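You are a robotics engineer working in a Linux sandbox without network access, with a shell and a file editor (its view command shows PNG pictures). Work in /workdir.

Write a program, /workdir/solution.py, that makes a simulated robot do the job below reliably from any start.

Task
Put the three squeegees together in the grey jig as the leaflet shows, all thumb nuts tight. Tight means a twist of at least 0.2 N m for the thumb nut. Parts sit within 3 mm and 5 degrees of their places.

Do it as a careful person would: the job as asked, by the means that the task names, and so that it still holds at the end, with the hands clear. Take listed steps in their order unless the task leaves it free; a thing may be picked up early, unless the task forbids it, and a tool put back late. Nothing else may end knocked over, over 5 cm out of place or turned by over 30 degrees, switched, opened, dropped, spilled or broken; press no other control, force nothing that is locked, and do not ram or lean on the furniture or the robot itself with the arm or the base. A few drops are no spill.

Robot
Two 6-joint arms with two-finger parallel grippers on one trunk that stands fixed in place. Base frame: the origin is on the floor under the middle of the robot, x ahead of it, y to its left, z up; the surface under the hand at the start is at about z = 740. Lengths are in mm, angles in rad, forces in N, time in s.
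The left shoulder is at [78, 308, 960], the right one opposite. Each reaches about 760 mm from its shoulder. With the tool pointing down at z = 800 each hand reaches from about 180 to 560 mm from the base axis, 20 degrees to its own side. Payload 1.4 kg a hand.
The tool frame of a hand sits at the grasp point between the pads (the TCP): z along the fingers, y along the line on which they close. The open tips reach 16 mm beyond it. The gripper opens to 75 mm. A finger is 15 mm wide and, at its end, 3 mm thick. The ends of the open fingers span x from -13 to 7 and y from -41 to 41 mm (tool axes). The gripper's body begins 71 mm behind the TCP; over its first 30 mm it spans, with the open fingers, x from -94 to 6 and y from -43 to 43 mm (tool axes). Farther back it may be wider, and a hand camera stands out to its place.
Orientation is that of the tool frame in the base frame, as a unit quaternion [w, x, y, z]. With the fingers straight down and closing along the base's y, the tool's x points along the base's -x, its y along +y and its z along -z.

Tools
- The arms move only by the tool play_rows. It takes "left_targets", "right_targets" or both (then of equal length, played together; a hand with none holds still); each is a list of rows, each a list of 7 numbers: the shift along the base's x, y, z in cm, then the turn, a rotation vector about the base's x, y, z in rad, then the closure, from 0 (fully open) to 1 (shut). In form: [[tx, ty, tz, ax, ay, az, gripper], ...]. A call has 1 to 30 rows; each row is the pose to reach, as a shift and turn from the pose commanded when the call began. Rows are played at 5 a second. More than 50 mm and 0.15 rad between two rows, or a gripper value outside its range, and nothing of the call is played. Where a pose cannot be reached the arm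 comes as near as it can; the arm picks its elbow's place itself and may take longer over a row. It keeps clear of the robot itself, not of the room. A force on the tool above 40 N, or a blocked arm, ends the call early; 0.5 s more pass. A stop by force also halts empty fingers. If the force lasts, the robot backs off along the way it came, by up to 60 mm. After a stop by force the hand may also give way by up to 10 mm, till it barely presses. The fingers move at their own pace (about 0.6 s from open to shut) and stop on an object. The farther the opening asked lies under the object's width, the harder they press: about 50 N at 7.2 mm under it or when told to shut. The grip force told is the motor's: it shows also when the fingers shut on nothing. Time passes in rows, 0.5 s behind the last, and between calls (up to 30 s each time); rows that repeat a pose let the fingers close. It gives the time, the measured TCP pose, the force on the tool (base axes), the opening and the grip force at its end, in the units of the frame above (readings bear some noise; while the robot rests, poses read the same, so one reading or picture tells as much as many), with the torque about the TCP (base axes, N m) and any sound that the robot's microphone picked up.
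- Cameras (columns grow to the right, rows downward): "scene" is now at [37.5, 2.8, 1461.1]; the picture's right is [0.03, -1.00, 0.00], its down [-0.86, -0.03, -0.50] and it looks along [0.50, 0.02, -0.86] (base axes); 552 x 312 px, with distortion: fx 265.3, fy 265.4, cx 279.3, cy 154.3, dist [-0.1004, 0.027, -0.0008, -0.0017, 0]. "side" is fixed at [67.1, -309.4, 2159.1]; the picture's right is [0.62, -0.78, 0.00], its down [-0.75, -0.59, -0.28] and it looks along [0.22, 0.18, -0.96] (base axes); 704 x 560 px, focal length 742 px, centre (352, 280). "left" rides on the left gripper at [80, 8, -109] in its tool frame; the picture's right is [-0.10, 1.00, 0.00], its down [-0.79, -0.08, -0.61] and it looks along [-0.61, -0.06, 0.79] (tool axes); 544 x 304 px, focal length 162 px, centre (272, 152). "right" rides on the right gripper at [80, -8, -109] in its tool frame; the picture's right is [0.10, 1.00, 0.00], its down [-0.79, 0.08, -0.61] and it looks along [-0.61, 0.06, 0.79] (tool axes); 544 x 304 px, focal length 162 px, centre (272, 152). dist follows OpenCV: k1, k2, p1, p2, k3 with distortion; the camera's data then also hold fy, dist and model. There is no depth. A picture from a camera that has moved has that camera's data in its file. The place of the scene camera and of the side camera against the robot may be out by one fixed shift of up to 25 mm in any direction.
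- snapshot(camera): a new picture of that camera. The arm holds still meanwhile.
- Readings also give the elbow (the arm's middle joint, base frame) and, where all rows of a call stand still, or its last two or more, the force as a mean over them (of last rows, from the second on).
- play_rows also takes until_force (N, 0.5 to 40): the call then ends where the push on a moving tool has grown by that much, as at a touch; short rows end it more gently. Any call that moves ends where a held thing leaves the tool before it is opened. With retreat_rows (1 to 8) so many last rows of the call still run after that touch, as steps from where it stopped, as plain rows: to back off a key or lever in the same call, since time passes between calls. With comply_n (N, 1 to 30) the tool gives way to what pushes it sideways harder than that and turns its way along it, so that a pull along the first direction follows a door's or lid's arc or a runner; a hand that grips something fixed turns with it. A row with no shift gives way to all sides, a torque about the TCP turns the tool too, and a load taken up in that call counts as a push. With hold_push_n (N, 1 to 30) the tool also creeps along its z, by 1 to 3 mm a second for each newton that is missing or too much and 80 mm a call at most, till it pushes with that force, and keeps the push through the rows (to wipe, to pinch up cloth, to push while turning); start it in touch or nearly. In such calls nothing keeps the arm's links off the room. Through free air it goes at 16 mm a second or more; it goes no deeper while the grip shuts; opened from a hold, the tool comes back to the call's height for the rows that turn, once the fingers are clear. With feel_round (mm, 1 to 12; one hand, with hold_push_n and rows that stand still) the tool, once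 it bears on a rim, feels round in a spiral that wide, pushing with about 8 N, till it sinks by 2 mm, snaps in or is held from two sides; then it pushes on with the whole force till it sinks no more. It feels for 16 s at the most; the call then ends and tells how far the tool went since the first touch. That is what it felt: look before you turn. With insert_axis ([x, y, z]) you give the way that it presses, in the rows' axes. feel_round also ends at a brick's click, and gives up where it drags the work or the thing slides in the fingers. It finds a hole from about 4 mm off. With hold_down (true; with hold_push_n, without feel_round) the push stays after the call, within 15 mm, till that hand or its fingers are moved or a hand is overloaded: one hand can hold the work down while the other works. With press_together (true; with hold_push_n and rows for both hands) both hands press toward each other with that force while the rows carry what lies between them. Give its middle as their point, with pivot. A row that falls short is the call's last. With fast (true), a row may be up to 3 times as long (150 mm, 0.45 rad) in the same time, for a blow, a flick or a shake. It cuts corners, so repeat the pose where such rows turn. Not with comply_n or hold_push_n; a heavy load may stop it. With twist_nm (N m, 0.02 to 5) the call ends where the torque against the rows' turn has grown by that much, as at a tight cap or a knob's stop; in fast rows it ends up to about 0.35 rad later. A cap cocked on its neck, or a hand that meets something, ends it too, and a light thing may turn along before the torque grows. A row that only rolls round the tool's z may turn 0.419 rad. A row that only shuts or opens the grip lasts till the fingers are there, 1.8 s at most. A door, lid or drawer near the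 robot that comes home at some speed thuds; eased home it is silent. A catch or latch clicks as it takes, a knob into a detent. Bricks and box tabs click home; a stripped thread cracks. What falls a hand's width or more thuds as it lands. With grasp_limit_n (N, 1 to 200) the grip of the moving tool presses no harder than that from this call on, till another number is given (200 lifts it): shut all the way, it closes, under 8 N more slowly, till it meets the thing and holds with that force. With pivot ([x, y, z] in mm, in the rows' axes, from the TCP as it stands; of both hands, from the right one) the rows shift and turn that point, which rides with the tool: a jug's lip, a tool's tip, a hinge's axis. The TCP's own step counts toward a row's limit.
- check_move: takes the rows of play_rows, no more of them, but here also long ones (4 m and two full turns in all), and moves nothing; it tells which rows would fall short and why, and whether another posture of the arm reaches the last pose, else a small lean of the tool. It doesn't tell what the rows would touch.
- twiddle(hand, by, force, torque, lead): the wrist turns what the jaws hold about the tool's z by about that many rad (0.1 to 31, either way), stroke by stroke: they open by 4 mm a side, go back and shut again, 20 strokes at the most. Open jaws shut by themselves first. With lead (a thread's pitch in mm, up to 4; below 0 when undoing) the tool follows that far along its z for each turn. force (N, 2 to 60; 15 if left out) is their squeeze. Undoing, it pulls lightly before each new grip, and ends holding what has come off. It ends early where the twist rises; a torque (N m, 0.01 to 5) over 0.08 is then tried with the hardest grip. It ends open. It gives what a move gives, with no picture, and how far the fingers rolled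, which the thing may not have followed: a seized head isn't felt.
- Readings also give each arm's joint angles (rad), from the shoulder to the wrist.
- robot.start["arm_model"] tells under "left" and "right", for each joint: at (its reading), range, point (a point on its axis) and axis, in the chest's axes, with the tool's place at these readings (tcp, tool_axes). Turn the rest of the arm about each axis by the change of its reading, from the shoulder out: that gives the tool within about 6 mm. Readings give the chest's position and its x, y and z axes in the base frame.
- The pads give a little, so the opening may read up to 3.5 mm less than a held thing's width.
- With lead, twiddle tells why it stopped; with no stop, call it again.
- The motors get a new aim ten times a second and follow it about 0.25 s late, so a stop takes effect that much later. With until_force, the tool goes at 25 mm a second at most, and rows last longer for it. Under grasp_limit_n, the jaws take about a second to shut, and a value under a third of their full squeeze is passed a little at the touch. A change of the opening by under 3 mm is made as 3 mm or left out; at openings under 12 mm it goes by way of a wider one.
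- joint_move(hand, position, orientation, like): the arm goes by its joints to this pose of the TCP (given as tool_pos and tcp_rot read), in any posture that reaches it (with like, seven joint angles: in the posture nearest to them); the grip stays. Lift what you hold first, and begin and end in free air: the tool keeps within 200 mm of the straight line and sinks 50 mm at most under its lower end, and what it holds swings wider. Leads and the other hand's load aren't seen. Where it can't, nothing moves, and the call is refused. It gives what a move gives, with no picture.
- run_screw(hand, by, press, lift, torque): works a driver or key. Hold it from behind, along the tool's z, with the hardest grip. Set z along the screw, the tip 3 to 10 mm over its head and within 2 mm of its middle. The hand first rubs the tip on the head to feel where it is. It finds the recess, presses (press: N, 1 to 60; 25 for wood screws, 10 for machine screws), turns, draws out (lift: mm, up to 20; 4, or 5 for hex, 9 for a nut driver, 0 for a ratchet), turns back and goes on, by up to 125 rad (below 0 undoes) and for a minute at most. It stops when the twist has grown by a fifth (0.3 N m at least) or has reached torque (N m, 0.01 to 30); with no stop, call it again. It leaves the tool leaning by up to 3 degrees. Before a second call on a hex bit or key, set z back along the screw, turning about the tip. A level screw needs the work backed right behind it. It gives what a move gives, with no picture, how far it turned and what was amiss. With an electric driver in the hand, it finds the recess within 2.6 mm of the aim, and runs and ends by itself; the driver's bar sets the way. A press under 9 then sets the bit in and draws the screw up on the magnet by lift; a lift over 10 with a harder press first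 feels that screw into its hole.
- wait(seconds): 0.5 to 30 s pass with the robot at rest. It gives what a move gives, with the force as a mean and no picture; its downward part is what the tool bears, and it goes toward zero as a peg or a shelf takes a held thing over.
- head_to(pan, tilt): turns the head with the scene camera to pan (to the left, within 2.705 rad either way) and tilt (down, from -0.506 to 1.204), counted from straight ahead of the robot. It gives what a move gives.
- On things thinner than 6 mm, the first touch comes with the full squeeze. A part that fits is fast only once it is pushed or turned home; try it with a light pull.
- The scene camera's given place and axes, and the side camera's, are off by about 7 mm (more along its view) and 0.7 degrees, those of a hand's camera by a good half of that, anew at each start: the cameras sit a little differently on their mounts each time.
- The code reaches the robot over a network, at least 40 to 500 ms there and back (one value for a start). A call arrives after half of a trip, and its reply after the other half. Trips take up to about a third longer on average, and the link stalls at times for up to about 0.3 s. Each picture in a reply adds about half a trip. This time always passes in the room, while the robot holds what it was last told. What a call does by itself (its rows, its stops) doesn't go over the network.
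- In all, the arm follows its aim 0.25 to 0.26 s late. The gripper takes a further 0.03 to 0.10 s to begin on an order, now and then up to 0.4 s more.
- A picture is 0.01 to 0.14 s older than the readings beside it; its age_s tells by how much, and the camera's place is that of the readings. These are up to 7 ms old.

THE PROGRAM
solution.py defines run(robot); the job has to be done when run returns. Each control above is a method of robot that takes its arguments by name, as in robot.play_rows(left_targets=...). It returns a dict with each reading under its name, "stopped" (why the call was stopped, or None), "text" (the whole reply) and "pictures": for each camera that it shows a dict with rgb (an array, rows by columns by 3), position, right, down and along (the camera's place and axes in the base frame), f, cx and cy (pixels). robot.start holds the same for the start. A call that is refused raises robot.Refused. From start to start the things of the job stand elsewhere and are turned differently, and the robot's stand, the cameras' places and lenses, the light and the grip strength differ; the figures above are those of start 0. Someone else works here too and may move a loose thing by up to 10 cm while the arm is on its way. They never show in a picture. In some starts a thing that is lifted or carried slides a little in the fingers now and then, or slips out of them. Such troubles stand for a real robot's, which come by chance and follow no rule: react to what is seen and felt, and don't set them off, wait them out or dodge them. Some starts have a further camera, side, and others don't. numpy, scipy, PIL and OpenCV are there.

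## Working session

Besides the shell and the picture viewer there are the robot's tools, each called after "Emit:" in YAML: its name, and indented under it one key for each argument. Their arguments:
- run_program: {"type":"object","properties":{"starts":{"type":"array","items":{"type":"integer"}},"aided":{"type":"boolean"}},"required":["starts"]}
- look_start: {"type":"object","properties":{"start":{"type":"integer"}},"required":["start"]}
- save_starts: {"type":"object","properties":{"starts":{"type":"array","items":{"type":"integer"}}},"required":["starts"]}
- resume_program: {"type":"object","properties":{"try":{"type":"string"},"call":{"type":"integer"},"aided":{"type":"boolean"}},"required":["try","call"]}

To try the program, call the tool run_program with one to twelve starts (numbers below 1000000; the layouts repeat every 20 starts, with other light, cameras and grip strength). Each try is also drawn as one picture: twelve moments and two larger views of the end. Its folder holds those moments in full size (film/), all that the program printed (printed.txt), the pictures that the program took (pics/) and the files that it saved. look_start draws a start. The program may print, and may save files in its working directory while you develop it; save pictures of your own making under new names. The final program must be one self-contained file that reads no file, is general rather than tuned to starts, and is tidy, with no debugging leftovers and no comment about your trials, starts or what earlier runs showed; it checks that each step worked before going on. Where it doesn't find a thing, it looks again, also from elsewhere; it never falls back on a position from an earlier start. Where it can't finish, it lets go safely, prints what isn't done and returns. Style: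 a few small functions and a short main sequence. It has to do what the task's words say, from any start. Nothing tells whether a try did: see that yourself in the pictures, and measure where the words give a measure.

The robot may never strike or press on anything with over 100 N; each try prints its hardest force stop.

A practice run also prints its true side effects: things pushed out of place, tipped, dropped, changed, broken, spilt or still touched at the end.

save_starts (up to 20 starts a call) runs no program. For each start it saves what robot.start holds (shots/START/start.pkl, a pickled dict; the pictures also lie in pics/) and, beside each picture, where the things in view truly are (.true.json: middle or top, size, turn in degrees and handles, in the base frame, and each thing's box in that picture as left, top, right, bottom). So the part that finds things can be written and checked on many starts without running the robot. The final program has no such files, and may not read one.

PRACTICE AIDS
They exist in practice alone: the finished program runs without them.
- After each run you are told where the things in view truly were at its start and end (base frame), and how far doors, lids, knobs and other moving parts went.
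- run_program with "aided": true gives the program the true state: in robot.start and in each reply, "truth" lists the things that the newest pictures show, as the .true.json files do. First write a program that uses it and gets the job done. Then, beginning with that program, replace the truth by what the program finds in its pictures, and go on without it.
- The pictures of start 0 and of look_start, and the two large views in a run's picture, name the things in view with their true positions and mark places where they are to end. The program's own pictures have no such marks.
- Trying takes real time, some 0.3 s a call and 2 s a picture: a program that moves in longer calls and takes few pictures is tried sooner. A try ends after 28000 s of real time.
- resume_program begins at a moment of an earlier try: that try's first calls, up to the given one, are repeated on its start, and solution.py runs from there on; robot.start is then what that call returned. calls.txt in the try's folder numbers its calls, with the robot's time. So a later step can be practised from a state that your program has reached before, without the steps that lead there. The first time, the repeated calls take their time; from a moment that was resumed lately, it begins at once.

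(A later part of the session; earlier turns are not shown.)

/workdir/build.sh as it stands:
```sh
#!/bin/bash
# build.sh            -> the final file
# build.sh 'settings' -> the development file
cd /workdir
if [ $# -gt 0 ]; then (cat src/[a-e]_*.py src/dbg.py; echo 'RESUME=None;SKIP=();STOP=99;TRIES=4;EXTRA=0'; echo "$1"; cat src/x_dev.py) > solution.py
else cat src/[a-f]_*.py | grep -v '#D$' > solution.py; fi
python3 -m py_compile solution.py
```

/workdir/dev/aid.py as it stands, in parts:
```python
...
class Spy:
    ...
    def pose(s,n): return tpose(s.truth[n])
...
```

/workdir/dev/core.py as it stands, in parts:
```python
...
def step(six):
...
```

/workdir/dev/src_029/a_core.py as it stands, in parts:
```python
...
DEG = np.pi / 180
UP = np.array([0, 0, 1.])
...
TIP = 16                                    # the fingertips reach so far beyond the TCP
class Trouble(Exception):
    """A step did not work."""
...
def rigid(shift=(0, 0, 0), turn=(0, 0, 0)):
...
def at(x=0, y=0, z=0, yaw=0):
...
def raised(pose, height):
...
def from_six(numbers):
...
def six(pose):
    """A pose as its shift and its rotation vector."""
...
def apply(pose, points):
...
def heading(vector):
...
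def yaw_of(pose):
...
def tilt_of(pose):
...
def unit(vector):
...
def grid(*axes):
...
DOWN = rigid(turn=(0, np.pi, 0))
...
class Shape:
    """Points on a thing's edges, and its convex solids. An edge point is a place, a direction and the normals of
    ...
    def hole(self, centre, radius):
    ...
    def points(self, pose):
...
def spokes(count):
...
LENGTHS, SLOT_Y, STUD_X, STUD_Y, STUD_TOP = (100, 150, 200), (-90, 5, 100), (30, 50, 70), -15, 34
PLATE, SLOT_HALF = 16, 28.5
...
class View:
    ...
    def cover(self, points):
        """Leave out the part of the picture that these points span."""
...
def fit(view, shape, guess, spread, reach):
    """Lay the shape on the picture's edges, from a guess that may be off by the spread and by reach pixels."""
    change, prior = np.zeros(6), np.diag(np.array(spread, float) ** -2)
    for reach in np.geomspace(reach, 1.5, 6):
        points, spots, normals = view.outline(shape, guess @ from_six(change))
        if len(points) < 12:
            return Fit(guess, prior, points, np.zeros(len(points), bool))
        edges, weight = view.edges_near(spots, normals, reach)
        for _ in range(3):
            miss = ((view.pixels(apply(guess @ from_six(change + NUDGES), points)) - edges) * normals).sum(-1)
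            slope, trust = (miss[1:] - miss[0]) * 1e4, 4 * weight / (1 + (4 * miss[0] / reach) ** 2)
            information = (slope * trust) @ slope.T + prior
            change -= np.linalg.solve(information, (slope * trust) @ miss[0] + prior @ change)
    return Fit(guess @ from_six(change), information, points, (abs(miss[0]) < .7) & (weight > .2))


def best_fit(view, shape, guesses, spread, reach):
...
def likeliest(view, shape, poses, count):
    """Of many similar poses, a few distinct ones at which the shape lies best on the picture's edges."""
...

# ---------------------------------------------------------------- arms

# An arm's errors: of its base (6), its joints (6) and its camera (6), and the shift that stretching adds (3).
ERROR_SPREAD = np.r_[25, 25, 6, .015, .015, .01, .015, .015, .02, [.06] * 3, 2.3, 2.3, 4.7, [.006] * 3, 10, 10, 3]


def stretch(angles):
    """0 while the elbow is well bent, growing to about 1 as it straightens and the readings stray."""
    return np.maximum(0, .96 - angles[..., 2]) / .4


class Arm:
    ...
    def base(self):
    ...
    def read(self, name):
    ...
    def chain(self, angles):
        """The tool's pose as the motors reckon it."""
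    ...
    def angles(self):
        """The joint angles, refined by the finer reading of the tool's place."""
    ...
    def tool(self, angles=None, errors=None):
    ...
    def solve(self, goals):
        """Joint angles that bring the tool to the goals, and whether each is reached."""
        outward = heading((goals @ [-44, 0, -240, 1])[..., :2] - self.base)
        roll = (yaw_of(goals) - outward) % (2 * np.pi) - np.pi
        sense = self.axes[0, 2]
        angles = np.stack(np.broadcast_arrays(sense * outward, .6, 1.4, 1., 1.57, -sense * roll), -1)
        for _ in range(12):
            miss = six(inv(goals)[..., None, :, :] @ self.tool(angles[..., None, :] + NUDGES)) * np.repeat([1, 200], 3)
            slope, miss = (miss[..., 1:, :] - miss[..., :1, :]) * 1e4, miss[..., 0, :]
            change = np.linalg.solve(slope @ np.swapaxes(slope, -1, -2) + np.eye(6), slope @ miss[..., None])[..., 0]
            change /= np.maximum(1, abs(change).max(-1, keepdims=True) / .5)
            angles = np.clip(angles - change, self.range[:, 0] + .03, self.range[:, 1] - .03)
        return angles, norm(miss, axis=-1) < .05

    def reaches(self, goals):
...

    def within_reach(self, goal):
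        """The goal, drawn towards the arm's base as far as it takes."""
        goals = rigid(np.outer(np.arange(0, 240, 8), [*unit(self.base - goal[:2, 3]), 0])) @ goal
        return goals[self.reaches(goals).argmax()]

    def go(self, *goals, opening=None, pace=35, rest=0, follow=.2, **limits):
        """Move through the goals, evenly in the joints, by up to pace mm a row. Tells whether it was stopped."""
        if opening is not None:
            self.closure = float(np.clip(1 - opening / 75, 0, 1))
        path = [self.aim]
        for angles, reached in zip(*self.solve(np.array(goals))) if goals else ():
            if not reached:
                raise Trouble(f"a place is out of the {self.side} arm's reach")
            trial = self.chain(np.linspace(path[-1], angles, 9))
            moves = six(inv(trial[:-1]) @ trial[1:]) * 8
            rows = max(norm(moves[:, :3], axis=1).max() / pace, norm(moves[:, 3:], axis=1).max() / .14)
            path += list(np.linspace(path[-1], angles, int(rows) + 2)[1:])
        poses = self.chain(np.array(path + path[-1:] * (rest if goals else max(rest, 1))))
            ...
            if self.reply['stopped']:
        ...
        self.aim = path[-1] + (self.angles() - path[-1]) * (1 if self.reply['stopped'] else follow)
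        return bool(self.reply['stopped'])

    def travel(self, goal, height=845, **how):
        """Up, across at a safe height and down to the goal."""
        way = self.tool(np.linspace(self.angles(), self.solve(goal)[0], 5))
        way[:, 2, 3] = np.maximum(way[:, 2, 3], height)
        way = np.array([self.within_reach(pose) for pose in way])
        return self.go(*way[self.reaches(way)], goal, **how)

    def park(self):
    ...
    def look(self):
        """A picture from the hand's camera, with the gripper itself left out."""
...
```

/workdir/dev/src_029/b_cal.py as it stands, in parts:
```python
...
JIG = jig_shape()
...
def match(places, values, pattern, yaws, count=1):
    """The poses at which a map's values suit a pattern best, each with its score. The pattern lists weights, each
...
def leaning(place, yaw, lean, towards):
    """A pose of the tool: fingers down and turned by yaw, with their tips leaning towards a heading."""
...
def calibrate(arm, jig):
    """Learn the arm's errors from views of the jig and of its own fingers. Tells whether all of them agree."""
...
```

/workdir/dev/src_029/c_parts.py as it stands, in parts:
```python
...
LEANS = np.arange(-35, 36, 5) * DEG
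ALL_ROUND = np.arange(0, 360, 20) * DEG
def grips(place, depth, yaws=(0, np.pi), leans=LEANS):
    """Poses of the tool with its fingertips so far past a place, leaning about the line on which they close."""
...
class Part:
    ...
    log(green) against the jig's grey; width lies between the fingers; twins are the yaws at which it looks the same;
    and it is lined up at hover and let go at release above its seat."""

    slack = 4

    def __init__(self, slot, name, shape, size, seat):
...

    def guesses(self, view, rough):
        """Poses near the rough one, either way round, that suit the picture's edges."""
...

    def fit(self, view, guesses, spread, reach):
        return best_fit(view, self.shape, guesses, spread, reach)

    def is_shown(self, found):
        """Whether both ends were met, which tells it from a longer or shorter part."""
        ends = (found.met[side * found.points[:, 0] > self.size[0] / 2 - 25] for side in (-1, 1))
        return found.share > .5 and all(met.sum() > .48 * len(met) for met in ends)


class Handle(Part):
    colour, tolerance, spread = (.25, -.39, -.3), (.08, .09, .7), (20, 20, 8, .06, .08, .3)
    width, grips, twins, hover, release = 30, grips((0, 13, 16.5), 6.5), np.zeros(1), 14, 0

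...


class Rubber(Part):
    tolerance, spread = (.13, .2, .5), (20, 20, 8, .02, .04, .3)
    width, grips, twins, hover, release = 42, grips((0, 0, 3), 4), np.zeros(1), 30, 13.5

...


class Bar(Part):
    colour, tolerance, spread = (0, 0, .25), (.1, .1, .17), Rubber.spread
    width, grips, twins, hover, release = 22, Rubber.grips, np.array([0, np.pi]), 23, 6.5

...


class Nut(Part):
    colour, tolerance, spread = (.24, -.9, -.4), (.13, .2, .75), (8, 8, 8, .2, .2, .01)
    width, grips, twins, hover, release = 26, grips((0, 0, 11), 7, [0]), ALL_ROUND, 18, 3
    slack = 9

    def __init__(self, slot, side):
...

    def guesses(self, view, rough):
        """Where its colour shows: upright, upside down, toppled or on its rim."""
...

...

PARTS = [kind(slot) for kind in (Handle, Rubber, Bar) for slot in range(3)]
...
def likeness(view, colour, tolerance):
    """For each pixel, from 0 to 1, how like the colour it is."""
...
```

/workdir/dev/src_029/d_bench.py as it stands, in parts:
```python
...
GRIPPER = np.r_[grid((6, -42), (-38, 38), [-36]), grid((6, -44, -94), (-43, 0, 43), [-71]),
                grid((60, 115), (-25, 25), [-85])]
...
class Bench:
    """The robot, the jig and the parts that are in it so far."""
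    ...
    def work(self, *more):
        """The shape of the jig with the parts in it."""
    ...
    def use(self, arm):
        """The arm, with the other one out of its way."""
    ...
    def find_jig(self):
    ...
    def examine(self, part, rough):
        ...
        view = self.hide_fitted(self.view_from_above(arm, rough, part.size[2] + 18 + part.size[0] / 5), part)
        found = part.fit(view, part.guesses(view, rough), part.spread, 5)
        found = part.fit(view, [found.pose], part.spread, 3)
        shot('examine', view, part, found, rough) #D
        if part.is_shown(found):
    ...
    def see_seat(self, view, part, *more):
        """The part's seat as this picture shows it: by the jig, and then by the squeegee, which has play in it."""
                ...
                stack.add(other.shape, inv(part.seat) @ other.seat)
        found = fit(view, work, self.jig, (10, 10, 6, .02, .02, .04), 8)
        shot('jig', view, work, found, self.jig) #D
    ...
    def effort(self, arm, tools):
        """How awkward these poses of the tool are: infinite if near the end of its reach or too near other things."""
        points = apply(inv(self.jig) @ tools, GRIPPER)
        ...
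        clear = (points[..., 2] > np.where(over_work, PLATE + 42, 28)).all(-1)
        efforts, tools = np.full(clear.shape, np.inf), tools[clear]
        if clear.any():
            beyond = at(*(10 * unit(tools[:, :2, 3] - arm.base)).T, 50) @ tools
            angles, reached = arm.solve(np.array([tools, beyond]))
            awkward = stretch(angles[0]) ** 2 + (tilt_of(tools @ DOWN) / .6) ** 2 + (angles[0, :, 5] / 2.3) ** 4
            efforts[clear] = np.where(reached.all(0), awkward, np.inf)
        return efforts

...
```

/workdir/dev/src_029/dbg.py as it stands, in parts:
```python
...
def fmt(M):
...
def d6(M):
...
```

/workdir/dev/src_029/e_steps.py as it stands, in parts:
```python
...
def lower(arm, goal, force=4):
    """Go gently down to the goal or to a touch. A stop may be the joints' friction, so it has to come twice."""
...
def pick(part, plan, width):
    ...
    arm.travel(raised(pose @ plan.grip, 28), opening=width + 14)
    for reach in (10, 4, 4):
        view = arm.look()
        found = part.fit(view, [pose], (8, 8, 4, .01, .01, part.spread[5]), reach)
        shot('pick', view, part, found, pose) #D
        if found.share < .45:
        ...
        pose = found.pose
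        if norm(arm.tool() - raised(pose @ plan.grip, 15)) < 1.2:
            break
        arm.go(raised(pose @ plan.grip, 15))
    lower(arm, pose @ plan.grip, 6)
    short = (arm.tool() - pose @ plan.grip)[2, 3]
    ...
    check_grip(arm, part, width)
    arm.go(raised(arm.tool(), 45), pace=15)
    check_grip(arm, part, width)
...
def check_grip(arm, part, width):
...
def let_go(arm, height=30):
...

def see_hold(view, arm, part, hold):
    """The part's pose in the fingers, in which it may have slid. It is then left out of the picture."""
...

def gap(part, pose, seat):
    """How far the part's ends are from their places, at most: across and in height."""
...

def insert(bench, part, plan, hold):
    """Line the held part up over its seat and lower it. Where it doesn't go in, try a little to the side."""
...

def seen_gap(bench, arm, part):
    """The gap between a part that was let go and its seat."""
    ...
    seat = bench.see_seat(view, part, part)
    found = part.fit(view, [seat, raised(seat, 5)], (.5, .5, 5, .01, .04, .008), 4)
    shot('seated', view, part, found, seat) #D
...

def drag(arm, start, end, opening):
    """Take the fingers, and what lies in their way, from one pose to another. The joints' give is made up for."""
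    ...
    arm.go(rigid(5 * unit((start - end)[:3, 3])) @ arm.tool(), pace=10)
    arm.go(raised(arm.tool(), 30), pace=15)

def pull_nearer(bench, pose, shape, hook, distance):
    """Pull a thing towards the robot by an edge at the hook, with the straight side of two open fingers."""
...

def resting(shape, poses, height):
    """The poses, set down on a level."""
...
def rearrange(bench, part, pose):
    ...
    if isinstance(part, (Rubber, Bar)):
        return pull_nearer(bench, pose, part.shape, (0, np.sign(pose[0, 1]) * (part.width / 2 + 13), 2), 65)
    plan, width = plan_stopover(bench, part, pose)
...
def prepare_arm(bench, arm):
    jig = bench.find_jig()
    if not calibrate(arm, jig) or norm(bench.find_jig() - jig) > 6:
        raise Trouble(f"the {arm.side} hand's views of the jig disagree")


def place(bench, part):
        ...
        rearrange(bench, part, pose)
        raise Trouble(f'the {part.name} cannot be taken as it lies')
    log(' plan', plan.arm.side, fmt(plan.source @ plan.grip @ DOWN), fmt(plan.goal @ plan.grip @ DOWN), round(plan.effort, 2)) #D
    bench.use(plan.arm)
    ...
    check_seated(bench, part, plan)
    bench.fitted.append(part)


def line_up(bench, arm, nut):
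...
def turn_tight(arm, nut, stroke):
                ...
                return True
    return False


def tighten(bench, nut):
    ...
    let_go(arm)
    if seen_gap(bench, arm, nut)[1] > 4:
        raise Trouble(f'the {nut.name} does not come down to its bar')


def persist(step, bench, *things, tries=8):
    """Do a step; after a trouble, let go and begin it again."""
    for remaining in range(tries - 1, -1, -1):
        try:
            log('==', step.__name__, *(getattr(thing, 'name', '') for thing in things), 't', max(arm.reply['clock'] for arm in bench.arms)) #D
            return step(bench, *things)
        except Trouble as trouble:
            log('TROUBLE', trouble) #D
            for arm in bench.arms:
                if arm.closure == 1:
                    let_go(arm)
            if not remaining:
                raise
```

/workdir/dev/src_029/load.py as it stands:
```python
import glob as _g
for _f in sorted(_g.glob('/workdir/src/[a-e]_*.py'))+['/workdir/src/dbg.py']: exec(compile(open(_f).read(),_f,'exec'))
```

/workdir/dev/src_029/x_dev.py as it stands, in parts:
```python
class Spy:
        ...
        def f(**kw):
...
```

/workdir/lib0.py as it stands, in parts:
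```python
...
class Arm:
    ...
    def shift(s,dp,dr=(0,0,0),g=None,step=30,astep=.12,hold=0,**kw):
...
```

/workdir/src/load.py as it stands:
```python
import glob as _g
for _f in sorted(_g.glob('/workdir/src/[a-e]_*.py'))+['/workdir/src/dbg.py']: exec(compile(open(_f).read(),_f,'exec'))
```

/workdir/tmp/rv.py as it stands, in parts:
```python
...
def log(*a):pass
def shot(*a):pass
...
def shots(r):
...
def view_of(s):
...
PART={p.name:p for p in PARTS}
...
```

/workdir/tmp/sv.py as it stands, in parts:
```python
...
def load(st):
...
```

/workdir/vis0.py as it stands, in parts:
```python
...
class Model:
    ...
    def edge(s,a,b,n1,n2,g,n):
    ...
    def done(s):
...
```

View /workdir/tmp/m.png

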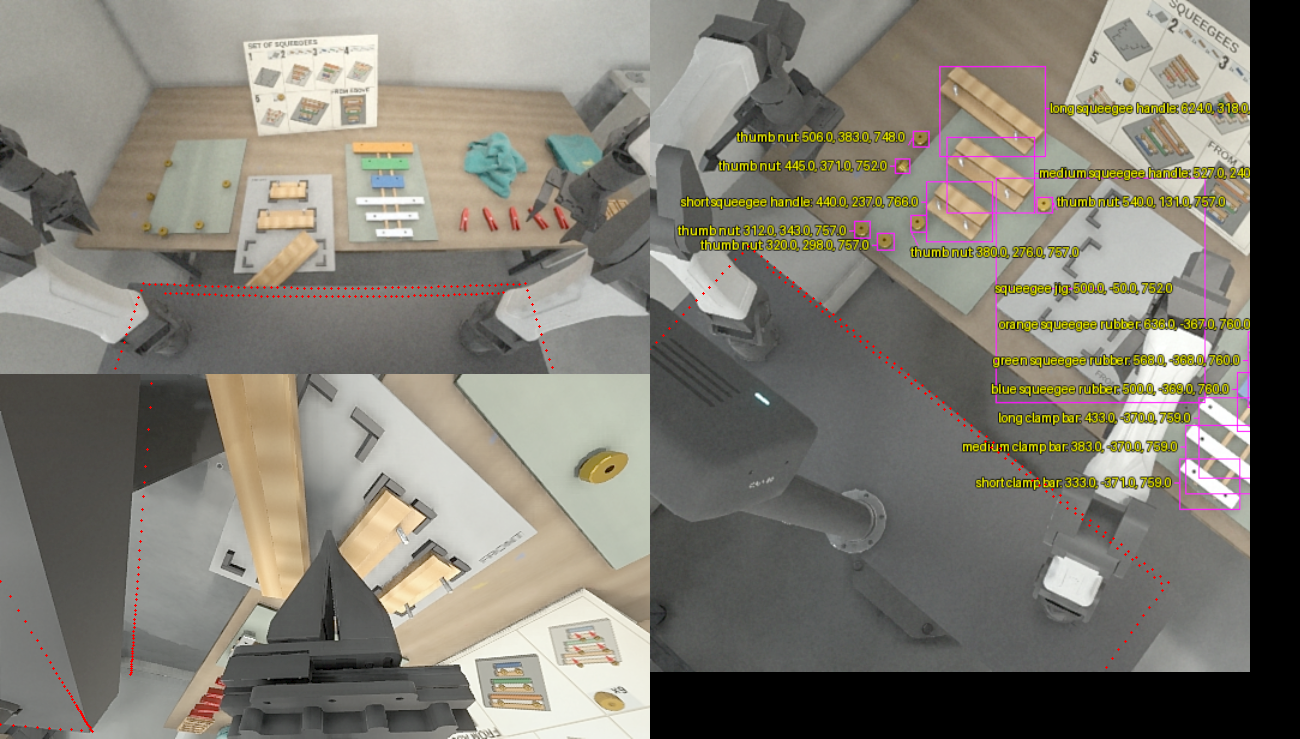

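```bash
cd /workdir && python3 - <<'EOF'
import re
def sub(f,a,b,n=1):
    s=open(f).read();assert s.count(a)>=1,(f,a);open(f,'w').write(s.replace(a,b) if n==0 else s.replace(a,b,n))
A='src/a_core.py'
sub(A,'''

# ---------------------------------------------------------------- arms
''','''

NEARBY = rigid(grid(np.arange(-21, 22, 3), np.arange(-21, 22, 3), (-7, 0, 7)))


def locate(view, shape, guess, spread, shifts=NEARBY, enough=.6):
    """The shape's fit at the guess or, if the picture doesn't bear that out well enough, at one of the shifts."""
    found = fit(view, shape, guess, spread, 5)
    if found.share < enough:
        found = best_fit(view, shape, [found.pose, *likeliest(view, shape, guess @ shifts, 3)], spread, 4)
    return found


# ---------------------------------------------------------------- arms
''')
sub(A,'''

def stretch(angles):''','''
# The corners of a gripper and its camera, and the front, half width and top of the beam that bears the arms.
HAND = np.r_[grid((6, -94), (-69, 69), (-101, -140)), grid([110], (-25, 25), (-85, -125))]
BEAM = (165, 410, 905)


def stretch(angles):''')
sub(A,'''        """Joint angles that bring the tool to the goals, and whether each is reached."""''','''        """Joint angles that bring the tool to the goals, and whether each is reached clear of the robot's body."""''')
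sub(A,'''        return angles, norm(miss, axis=-1) < .05
''','''        in_beam = (abs(apply(self.chain(angles), HAND)) < BEAM).all(-1).any(-1)
        return angles, (norm(miss, axis=-1) < .05) & ~in_beam
''')
sub(A,'''        """The goal, drawn towards the arm's base as far as it takes."""
        goals = rigid(np.outer(np.arange(0, 240, 8), [*unit(self.base - goal[:2, 3]), 0])) @ goal
''','''        """The goal, moved towards the arm's base or away from it as far as it takes."""
        goals = rigid(np.outer(sorted(range(-80, 240, 8), key=abs), [*unit(self.base - goal[:2, 3]), 0])) @ goal
''')
sub(A,'''        """Move through the goals, evenly in the joints, by up to pace mm a row. Tells whether it was stopped."""''','''        """Move through the goals, evenly in the joints, by up to pace mm a row. Tells whether a limit stopped it."""''')
sub(A,'''        return bool(self.reply['stopped'])

    def travel(self, goal, height=845, **how):
        """Up, across at a safe height and down to the goal."""
        way = self.tool(np.linspace(self.angles(), self.solve(goal)[0], 5))
        way[:, 2, 3] = np.maximum(way[:, 2, 3], height)
        way = np.array([self.within_reach(pose) for pose in way])
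        return self.go(*way[self.reaches(way)], goal, **how)
''','''        if self.reply['stopped'] and not limits:
            raise Trouble(self.reply['stopped'])
        return bool(self.reply['stopped'])

    def settle(self, goal):
        """Go to the goal, and make up for what the joints' friction leaves missing."""
        for _ in range(4):
            self.go(goal)
            if norm((self.tool() - goal)[:3, 3] * [1, 1, .3]) < .45:
                break
            self.aim = self.angles()
        log('   settled', _ + 1, (self.tool() - goal)[:3, 3]) #D

    def travel(self, goal, height=832, **how):
        """Up, across at a safe height and down to the goal. What the fingers hold stays level."""
        way = self.tool(np.linspace(self.angles(), self.solve(goal)[0], 7))
        way[:, 2, 3] = np.maximum(way[:, 2, 3], height)
        upright = at(*way[:, :3, 3].T, heading(way[:, :3, 1])) @ at(yaw=-np.pi / 2) @ DOWN
        leans = six(inv(upright) @ way)
        way = np.array([self.within_reach(pose) for pose in upright @ from_six(np.linspace(leans[0], leans[-1], 7))])
        self.go(*way[self.reaches(way)], goal, **how)
''')
C='src/c_parts.py'
sub(C,'''    and it is lined up at hover and let go at release above its seat."""

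    slack = 4
''','''    it rests at rim above its seat if it misses the way in, and is let go at release above it."""

    slack, hold_spread = 4, (3, .5, 1.5, .01, .04, .008)
    slides = from_six(grid(np.arange(-24, 25, 1.5), [0], (-6, -3, 0, 3), [0], np.arange(-12, 13, 2) * DEG, [0]))
''')
sub(C,'''    def fit(self, view, guesses, spread, reach):
        return best_fit(view, self.shape, guesses, spread, reach)
''','''    def filtered(self, view):
        return view

    def fit_held(self, view, guess):
        return locate(view, self.shape, guess, self.hold_spread, self.slides, .8)
''')
sub(C,"width, grips, twins, hover, release = 30, grips((0, 13, 16.5), 6.5), np.zeros(1), 14, 0","width, grips, twins, rim, release = 30, grips((0, 13, 16.5), 6.5), np.zeros(1), 8, 0")
sub(C,"width, grips, twins, hover, release = 42, grips((0, 0, 3), 4), np.zeros(1), 30, 13.5","width, grips, twins, rim, release = 42, grips((0, 0, 3), 4), np.zeros(1), 26, 13.5")
sub(C,"width, grips, twins, hover, release = 22, Rubber.grips, np.array([0, np.pi]), 23, 6.5","width, grips, twins, rim, release = 22, Rubber.grips, np.array([0, np.pi]), 19, 6.5")
sub(C,'''width, grips, twins, hover, release = 26, grips((0, 0, 11), 7, [0]), ALL_ROUND, 18, 3
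    slack = 9
''','''width, grips, twins, rim, release = 26, grips((0, 0, 11), 7, [0]), ALL_ROUND, 14, 4
    slack, hold_spread = 9, (3, .5, .01, .001, .001, .001)
''')
sub(C,'''    def fit(self, view, guesses, spread, reach):
        """Its glints would pass for edges, so it is found by the outline of its colour."""
        plain, yellow = copy(view), np.minimum(likeness(view, self.colour, self.tolerance) / .35, 1)
        plain.light = np.dstack([.2 + .3 * cv2.GaussianBlur(yellow, (0, 0), .6)] * 2)
        return super().fit(plain, guesses, spread, reach)
''','''    def filtered(self, view):
        """Its glints would pass for edges, so it is found by the outline of its colour."""
        plain, yellow = copy(view), np.minimum(likeness(view, self.colour, (*self.tolerance[:2], 2)) / .35, 1)
        plain.light = np.dstack([.2 + .3 * cv2.GaussianBlur(yellow, (0, 0), .6)] * 2)
        plain.rgb = 255 * plain.light
        return plain

    def fit_held(self, view, guess):
        """In the shade of the fingers its hole is what shows best."""
        plain = self.filtered(view)
        rough = best_fit(plain, self.shape, guess @ at(np.arange(-8, 9, 4)), self.hold_spread, 4)
        return best_fit(plain, Shape().hole(UP * 16, 2.6), [rough.pose, guess], self.hold_spread, 2.5)
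''')
D='src/d_bench.py'
sub(D,'''        found = part.fit(view, part.guesses(view, rough), part.spread, 5)
        found = part.fit(view, [found.pose], part.spread, 3)
''','''        found = best_fit(part.filtered(view), part.shape, part.guesses(view, rough), part.spread, 5)
        found = fit(part.filtered(view), part.shape, found.pose, part.spread, 3)
''')
sub(D,"found = fit(view, work, self.jig, (10, 10, 6, .02, .02, .04), 8)","found = locate(view, work, self.jig, (10, 10, 6, .02, .02, .04))")
E='src/e_steps.py'
sub(E,'''    for reach in (10, 4, 4):
        view = arm.look()
        found = part.fit(view, [pose], (8, 8, 4, .01, .01, part.spread[5]), reach)
''','''    for _ in range(3):
        view = arm.look()
        found = locate(part.filtered(view), part.shape, pose, (8, 8, 4, .01, .01, part.spread[5]), enough=.8)
''')
sub(E,'''        if norm(arm.tool() - raised(pose @ plan.grip, 15)) < 1.2:
            break
        arm.go(raised(pose @ plan.grip, 15))
''','''        if norm(arm.tool() - raised(pose @ plan.grip, 15)) < 1.5:
            break
        arm.settle(raised(pose @ plan.grip, 15))
''')
sub(E,"arm.go(raised(arm.tool(), 45), pace=15)","arm.go(raised(arm.tool(), 30), pace=15)")
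s=open(E).read()
a=s.index('def see_hold');b=s.index('def gap(')
s=s[:a]+'''def see_fit(bench, arm, part, hold):
    """The part's pose in the fingers, in which it may have slid, and its seat."""
    check_grip(arm, part, part.width)
    view = arm.look()
    found = part.fit_held(view, arm.tool() @ hold)
    shot('hold', view, part, found, arm.tool() @ hold) #D
    if found.share < .3:
        raise Trouble(f'the {part.name} does not show in the fingers')
    view.cover(part.shape.points(found.pose))
    return inv(arm.tool()) @ found.pose, bench.see_seat(view, part)


'''+s[b:]
a=s.index('def insert');b=s.index('def seen_gap')
s=s[:a]+'''def feel_height(arm, nut, hold, seat):
    """The nut's pose in the fingers, put right by a touch on its stud: it is too small to judge its distance by eye."""
    arm.settle(raised(seat @ at(y=5), nut.rim + 8) @ inv(hold))
    lower(arm, raised(seat @ at(y=5), nut.rim - 6) @ inv(hold))
    height = gap(nut, arm.tool() @ hold, seat)[1]
    log('  felt', round(height, 1)) #D
    return raised(np.eye(4), 0) @ hold @ at(z=nut.rim - height)


SEARCH = np.r_[np.zeros((2, 3)), 1.2 * spokes(5), 2.3 * spokes(8)]


def insert(bench, part, plan, hold):
    """Line the held part up over its seat and lower it. Where it doesn't go in, try a little to the side."""
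    arm, twin = plan.arm, inv(bench.jig @ part.seat) @ plan.goal
    arm.travel(raised(plan.goal @ inv(hold), part.rim + 14))
    seen, seat = see_fit(bench, arm, part, hold)
    if isinstance(part, Nut):
        hold = seen = feel_height(arm, part, seen, seat @ twin)
    for aside in twin @ rigid(SEARCH):
        for _ in range(3):
            arm.settle(raised(seat @ aside, part.rim + 4) @ inv(seen))
            seen, seat = see_fit(bench, arm, part, hold)
            log('  line', aside[:2, 3], *np.round(gap(part, arm.tool() @ seen, seat @ aside), 1), d6(inv(seat @ aside) @ arm.tool() @ seen)) #D
            if gap(part, arm.tool() @ seen, seat @ aside)[0] < .7:
                break
        lower(arm, raised(seat @ aside, part.release - 1) @ inv(seen))
        seen, seat = see_fit(bench, arm, part, hold)
        across, height = gap(part, arm.tool() @ seen, seat @ twin)
        log('  down', round(across, 2), round(height, 1)) #D
        if across < 3 and height < part.rim - 4:
            return let_go(arm)
        arm.go(raised(arm.tool(), part.rim + 4 - min(height, part.rim)), pace=10)
    raise Trouble(f'the {part.name} does not go into its place')


'''.replace("raised(np.eye(4), 0) @ ","")+s[b:]
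s=s.replace("found = part.fit(view, [seat, raised(seat, 5)], (.5, .5, 5, .01, .04, .008), 4)","found = best_fit(part.filtered(view), part.shape, [seat, raised(seat, 5)], (.5, .5, 5, .01, .04, .008), 4)")
a=s.index('def drag');b=s.index('def resting')
s=s[:a]+'''def drag(arm, start, way, opening, **push):
    """Take the fingers, and what lies in their way, along a shift. The joints' give is made up for."""
    arm.travel(raised(start, 20), opening=opening)
    arm.settle(raised(start, 12))
    lower(arm, start)
    for _ in range(4):
        left = (start[:3, 3] + way - arm.tool()[:3, 3]) @ unit(way)
        log('  drag', round(left, 1), d6(inv(start) @ arm.tool()), arm.read('contact_force')) #D
        if left < 5 or arm.go(*rigid(np.linspace(0, unit(way) * left, 5)[1:]) @ arm.tool(arm.aim), pace=6, follow=0, **push):
            break
    arm.go(rigid(-4 * unit(way)) @ arm.tool(), pace=10)
    arm.go(raised(arm.tool(), 30), pace=15)


def shove(bench, shape, pose, options, way, opening, **push):
    """Move a thing along the table with the fingers at one of these poses on it."""
    plan = bench.plan(pose[None], options, (rigid(way) @ pose)[None])
    if plan is None:
        raise Trouble('a thing lies out of reach')
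    log(' pull', plan.arm.side, fmt(pose @ plan.grip @ DOWN), way) #D
    bench.use(plan.arm).travel(raised(pose @ plan.grip, 45), opening=opening)
    view = plan.arm.look()
    found = locate(view, shape, pose, (10, 10, 6, .02, .02, .1), enough=.8)
    shot('pull', view, shape, found, pose) #D
    if found.share < .45:
        raise Trouble('a thing is not where it was')
    drag(plan.arm, at(*found.pose[:3, 3], yaw_of(found.pose)) @ plan.grip, way, opening, **push)


def hooks(pose, place):
    """Poses of the tool that pull a thing towards the robot with the straight side of two open fingers."""
    return grips(place, 0, [np.sign(pose[0, 1]) * np.pi / 2], LEANS[7:])


def fetch_jig(bench):
    """The far studs are beyond the hands' reach, so the empty jig is pulled nearer by its short slot."""
    jig = bench.find_jig()
    bench.home = jig if bench.home is None else bench.home
    beyond = jig[0, 3] - np.mean([arm.base[0] for arm in bench.arms]) - 320
    if beyond > 12:
        options = hooks(jig, (0, SLOT_Y[0] - np.sign(jig[0, 1]) * (SLOT_HALF - 15), PLATE))
        shove(bench, JIG, jig, options, np.array([-beyond - 10, 0, 0]), 75, hold_push_n=2)
    return beyond <= 12


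def return_jig(bench):
    """Push the jig back to where it stood, by the middle of its near edge."""
    jig = bench.find_jig()
    way = bench.home[:3, 3] - jig[:3, 3]
    if norm(way) > 30:
        tips = apply(jig, (0, -np.sign(jig[0, 1]) * 164, 6))
        tools = [leaning(tips, yaw_of(jig) + yaw, lean, np.pi) @ at(z=-TIP) for yaw, lean in grid((0, np.pi), LEANS[7:12])]
        shove(bench, bench.work(), jig, inv(jig) @ tools, way + 8 * unit(way), 0)
    return norm(way) <= 30


'''+s[b:]
s=s.replace("return pull_nearer(bench, pose, part.shape, (0, np.sign(pose[0, 1]) * (part.width / 2 + 13), 2), 65)","""options = hooks(pose, (0, np.sign(pose[0, 1]) * (part.width / 2 + 13), 2))
        return shove(bench, part.shape, pose, options, np.array([-65, 0, 0]), 75)""")
s=s.replace('''    if not calibrate(arm, jig) or norm(bench.find_jig() - jig) > 6:
        raise Trouble(f"the {arm.side} hand's views of the jig disagree")
''','''    return calibrate(arm, jig) and norm(bench.find_jig() - jig) < 6
''')
s=s.replace('''        raise Trouble(f'the {part.name} cannot be taken as it lies')
''','''        return False
''')
s=s.replace('''    bench.fitted.append(part)
''','''    bench.fitted.append(part)
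    return True
''')
s=s.replace('''    if seen_gap(bench, arm, nut)[1] > 4:
        raise Trouble(f'the {nut.name} does not come down to its bar')
''','''    return seen_gap(bench, arm, nut)[1] < 4
''')
a=s.index('def persist')
s=s[:a]+'''def persist(step, bench, *things, tries=8):
    """Repeat a step till it tells that it is done. After a trouble, let go and begin it again."""
    reason = 'it does not come right'
    for _ in range(tries):
        try:
            log('==', step.__name__, *(getattr(thing, 'name', '') for thing in things), 't', max(arm.reply['clock'] for arm in bench.arms)) #D
            for arm in bench.arms:
                if arm.closure == 1:
                    let_go(arm)
            if step(bench, *things):
                return
        except Trouble as trouble:
            log('TROUBLE', trouble) #D
            reason = trouble
    raise Trouble(reason)
'''
open(E,'w').write(s)
EOF
grep -n "back = " dev/src_029/e_steps.py; grep -n "\.fit(" src/[a-e]*.py
cat > tmp/t_hold.py <<'EOF'
exec(open('/workdir/tmp/rv.py').read())
import collections
R=collections.defaultdict(list)
for r in ('029_start100','029_start103','029_start107','029_start105'):
    S=[s for s in shots(r) if s['tag']=='hold'];cnt=collections.Counter()
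    for s in S:
        cnt[s['name']]+=1
        if cnt[s['name']]>5: continue
        v=view_of(s);p=PART[s['name']];t=time.time();f=p.fit_held(v,s['guess']);d=six(inv(s['pose'])@f.pose)
        R[type(p).__name__].append([f.share,s['share'],time.time()-t])
        if (abs(d[0])>1 or f.share<.55) and not(isinstance(p,Nut) and abs(six(inv(s['guess'])@f.pose)[0])<2 and f.share>.55): print(r,s['call'],s['name'],round(s['share'],2),round(f.share,2),d6(inv(s['guess'])@f.pose))
for k,v in R.items(): print(k,len(v),np.mean(v,0),np.min(v,0))
EOF
python3 tmp/t_hold.py
```

```text
152:    back = 0 if pose[0, 1] > 0 else np.pi
029_start100 403 short bar 0.78 0.81 [1.8 0.2 -1.3 | 0.0 -2.5 -0.3]
029_start100 682 short squeegee's right nut 0.33 0.31 [-1.7 -0.0 0.0 | 0.0 0.0 0.0]
029_start100 970 medium squeegee's left nut 0.89 0.44 [0.0 -0.4 0.0 | 0.0 -0.0 0.0]
029_start100 972 medium squeegee's left nut 0.89 0.5 [0.1 -0.1 0.0 | 0.0 -0.0 -0.0]
029_start100 974 medium squeegee's left nut 0.91 0.38 [-0.2 0.2 0.0 | -0.0 -0.0 -0.0]
029_start103 387 long rubber 0.62 0.96 [-7.6 0.1 -2.0 | 0.1 -1.0 0.2]
029_start103 389 long rubber 0.56 0.96 [-7.6 0.1 -2.0 | 0.2 -1.0 0.1]
029_start103 391 long rubber 0.57 0.95 [-7.6 0.1 -2.0 | 0.2 -1.0 0.1]
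029_start103 393 long rubber 0.55 0.96 [-7.6 0.1 -2.0 | 0.2 -1.0 0.1]
029_start103 395 long rubber 0.55 0.97 [-7.6 0.1 -2.0 | 0.2 -1.0 0.1]
029_start103 678 long bar 0.77 0.82 [0.8 -0.0 0.8 | -0.1 0.3 -0.2]
029_start107 229 long handle 0.7 0.87 [1.9 -0.0 -1.1 | -0.3 -1.0 -0.1]
029_start107 231 long handle 0.72 0.89 [2.0 0.0 -1.1 | -0.3 -1.1 -0.1]
029_start107 233 long handle 0.7 0.89 [1.9 -0.0 -1.0 | -0.3 -1.0 -0.1]
029_start107 235 long handle 0.71 0.88 [1.9 -0.0 -1.0 | -0.3 -1.0 -0.1]
029_start107 237 long handle 0.69 0.89 [1.9 0.0 -1.0 | -0.3 -1.1 -0.1]
Handle 49 [0.85 0.83 0.02] [0.75 0.69 0.01]
Rubber 45 [0.85 0.81 0.03] [0.66 0.55 0.  ]
Bar 44 [0.82 0.8  0.02] [0.65 0.57 0.  ]
Nut 55 [0.88 0.68 0.04] [0.31 0.33 0.03]
```

```bash
cd /workdir && sed -i 's/np.pi \/ 2\], LEANS\[7:\])/np.pi \/ 2], LEANS[6:])/' src/e_steps.py && cat > tmp/t_feas.py <<'EOF'
exec(open('/workdir/tmp/rv.py').read())
st=pickle.load(open('runs/029_start105/state_184.pkl','rb'))
class R: start=st['start']
b=Bench(R)
for yaw in(-90,90):
  for jy in(-110,-50,0,50,110,170):
    out=[]
    for jx in(360,372,384,395):
        jig=b.jig=at(jx,jy,740,yaw*DEG);b.fitted=PARTS[:3]
        p=PARTS[5 if yaw<0 else 3];e=b.effort(b.arms[1],jig@p.seat@p.grips).min()
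        p=PARTS[2 if yaw<0 else 0];eh=b.effort(b.arms[0],jig@p.seat@p.grips).min()
        b.fitted=PARTS
        tips = apply(jig, (0, -np.sign(jig[0, 1]) * 164, 6))
        tools = np.array([leaning(tips, yaw_of(jig) + y, lean, np.pi) @ at(z=-TIP) for y, lean in grid((0, np.pi), LEANS[7:12])])
        pl=b.plan(jig[None],inv(jig)@tools,(at(130)@jig)[None])
        out.append('R%4.1f H%4.1f %-8s'%(e,eh,'%s%.0f'%(pl.arm.side[0],tilt_of(jig@pl.grip@DOWN)/DEG) if pl else '-'))
    print(yaw,jy,' | '.join(out))
EOF
python3 tmp/t_feas.py
```

```text
-90 -110 R 0.0 H 1.1 -        | R 0.0 H inf -        | R 0.0 H inf -        | R 0.0 H inf -       
-90 -50 R 0.0 H 0.5 -        | R 0.0 H 0.6 -        | R 0.0 H 0.8 -        | R 0.0 H 1.1 -       
-90 0 R 0.0 H 0.2 -        | R 0.1 H 0.3 -        | R 0.1 H 0.4 -        | R 0.2 H 0.6 -       
-90 50 R 0.2 H 0.1 -        | R 0.2 H 0.1 -        | R 0.4 H 0.1 -        | R 0.5 H 0.2 -       
-90 110 R 0.6 H 0.0 -        | R 0.8 H 0.0 -        | R 0.9 H 0.0 -        | R 1.1 H 0.1 -       
-90 170 R inf H 0.1 -        | R inf H 0.1 -        | R inf H 0.1 -        | R inf H 0.1 -       
90 -110 R 0.0 H 0.6 -        | R 0.0 H 0.8 -        | R 0.0 H 0.9 -        | R 0.1 H 1.1 -       
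90 -50 R 0.1 H 0.2 -        | R 0.1 H 0.3 -        | R 0.1 H 0.4 -        | R 0.2 H 0.5 -       
90 0 R 0.2 H 0.0 -        | R 0.3 H 0.1 -        | R 0.4 H 0.1 -        | R 0.6 H 0.2 -       
90 50 R 0.5 H 0.0 -        | R 0.6 H 0.0 -        | R 0.8 H 0.0 -        | R 1.1 H 0.1 -       
90 110 R 1.1 H 0.0 -        | R inf H 0.0 -        | R inf H 0.0 -        | R inf H 0.0 -       
90 170 R inf H 0.1 -        | R inf H 0.1 -        | R inf H 0.1 -        | R inf H 0.1 -       
```

```bash
cd /workdir && python3 - <<'EOF'
import glob,re
for f in sorted(glob.glob('runs/*/log.txt')+glob.glob('runs/*/printed.txt')):
    J=[]
    for l in open(f):
        if l.startswith(' pull'): break
        m=re.match(r'jig \(([-\d.]+) ([-\d.]+) [-\d.]+ y([-\d.]+)',l)
        if m: J.append(tuple(map(float,m.groups())))
    if J and max(abs(j[0]-J[0][0])+abs(j[1]-J[0][1]) for j in J)>15: print(f,J[0],J[-1])
EOF
cat > tmp/t_feas2.py <<'EOF'
exec(open('/workdir/tmp/rv.py').read())
st=pickle.load(open('runs/029_start105/state_184.pkl','rb'))
class R: start=st['start']
b=Bench(R);b.fitted=PARTS
for jx in(360,372,384,395):
    jig=b.jig=at(jx,0,740,-90*DEG)
    tips = apply(jig, (0, -np.sign(jig[0, 1]) * 164, 6))
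    tools = np.array([leaning(tips, yaw_of(jig) + y, lean, np.pi) @ at(z=-TIP) for y, lean in grid((0,), LEANS[7:12])])
    print(jx,b.arms[0].reaches(tools),b.effort(b.arms[0],tools),apply(tools,HAND)[...,0].min(-1),apply(tools,GRIPPER)[...,2].min(-1))
EOF
python3 tmp/t_feas2.py
```

```text
runs/024_start0/log.txt (503.5, -72.9, -90.4) (376.9, -74.7, -92.0)
360 [False False False False  True] [inf inf inf inf inf] [127.   137.46 148.37 159.63 171.18] [798.   794.49 790.61 786.39 781.87]
372 [False False False  True  True] [inf inf inf inf inf] [139.   149.46 160.37 171.63 183.18] [798.   794.49 790.61 786.39 781.87]
384 [False False  True  True  True] [inf inf inf inf inf] [151.   161.46 172.37 183.63 195.18] [798.   794.49 790.61 786.39 781.87]
395 [False  True  True  True  True] [inf inf inf inf inf] [162.   172.46 183.37 194.63 206.18] [798.   794.49 790.61 786.39 781.87]
```

```bash
cd /workdir && python3 - <<'EOF'
def sub(f,a,b):
    s=open(f).read();assert s.count(a)==1,(f,a);open(f,'w').write(s.replace(a,b))
sub('src/a_core.py','''    def within_reach(self, goal):''','''    def effort(self, tools):
        """How awkward these poses of the tool are: infinite if near the end of the arm's reach."""
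        angles, reached = self.solve(np.array([tools, at(*(10 * unit(tools[:, :2, 3] - self.base)).T, 50) @ tools]))
        awkward = stretch(angles[0]) ** 2 + (tilt_of(tools @ DOWN) / .6) ** 2 + (angles[0, :, 5] / 2.3) ** 4
        return np.where(reached.all(0), awkward, np.inf)

    def within_reach(self, goal):''')
sub('src/d_bench.py','''"""How awkward these poses of the tool are: infinite if near the end of its reach or too near other things."""''','''"""How awkward these poses of the tool are: infinite if the gripper comes too near other things."""''')
sub('src/d_bench.py','''        efforts, tools = np.full(clear.shape, np.inf), tools[clear]
        if clear.any():
            beyond = at(*(10 * unit(tools[:, :2, 3] - arm.base)).T, 50) @ tools
            angles, reached = arm.solve(np.array([tools, beyond]))
            awkward = stretch(angles[0]) ** 2 + (tilt_of(tools @ DOWN) / .6) ** 2 + (angles[0, :, 5] / 2.3) ** 4
            efforts[clear] = np.where(reached.all(0), awkward, np.inf)
''','''        efforts = np.full(clear.shape, np.inf)
        if clear.any():
            efforts[clear] = arm.effort(tools[clear])
''')
sub('src/e_steps.py','''    plan = bench.plan(pose[None], options, (rigid(way) @ pose)[None])
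    if plan is None:
        raise Trouble('a thing lies out of reach')
    log(' pull', plan.arm.side, fmt(pose @ plan.grip @ DOWN), way) #D
    bench.use(plan.arm).travel(raised(pose @ plan.grip, 45), opening=opening)
    view = plan.arm.look()
''','''    efforts = np.array([arm.effort(pose @ options) + arm.effort(rigid(way) @ pose @ options) for arm in bench.arms])
    if efforts.min() == np.inf:
        raise Trouble('a thing lies out of reach')
    arm, grip = bench.use(bench.arms[efforts.min(1).argmin()]), options[efforts.min(0).argmin()]
    log(' pull', arm.side, fmt(pose @ grip @ DOWN), way) #D
    arm.travel(raised(pose @ grip, 65), opening=opening)
    view = arm.look()
''')
sub('src/e_steps.py',"drag(plan.arm, at(*found.pose[:3, 3], yaw_of(found.pose)) @ plan.grip, way, opening, **push)","drag(arm, at(*found.pose[:3, 3], yaw_of(found.pose)) @ grip, way, **push)")
sub('src/e_steps.py','''def drag(arm, start, way, opening, **push):''','''def drag(arm, start, way, **push):''')
sub('src/e_steps.py','''    arm.travel(raised(start, 20), opening=opening)
    arm.settle(raised(start, 12))
''','''    arm.go(raised(start, 40))
    arm.settle(raised(start, 14))
''')
sub('src/e_steps.py',"arm.go(raised(arm.tool(), 30), pace=15)\n\n\ndef shove","arm.go(raised(arm.tool(), 50), pace=15)\n\n\ndef shove")
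EOF
./build.sh 'STOP=99;SKIP=tuple(range(3,24))'
```

```text
(no output)
```

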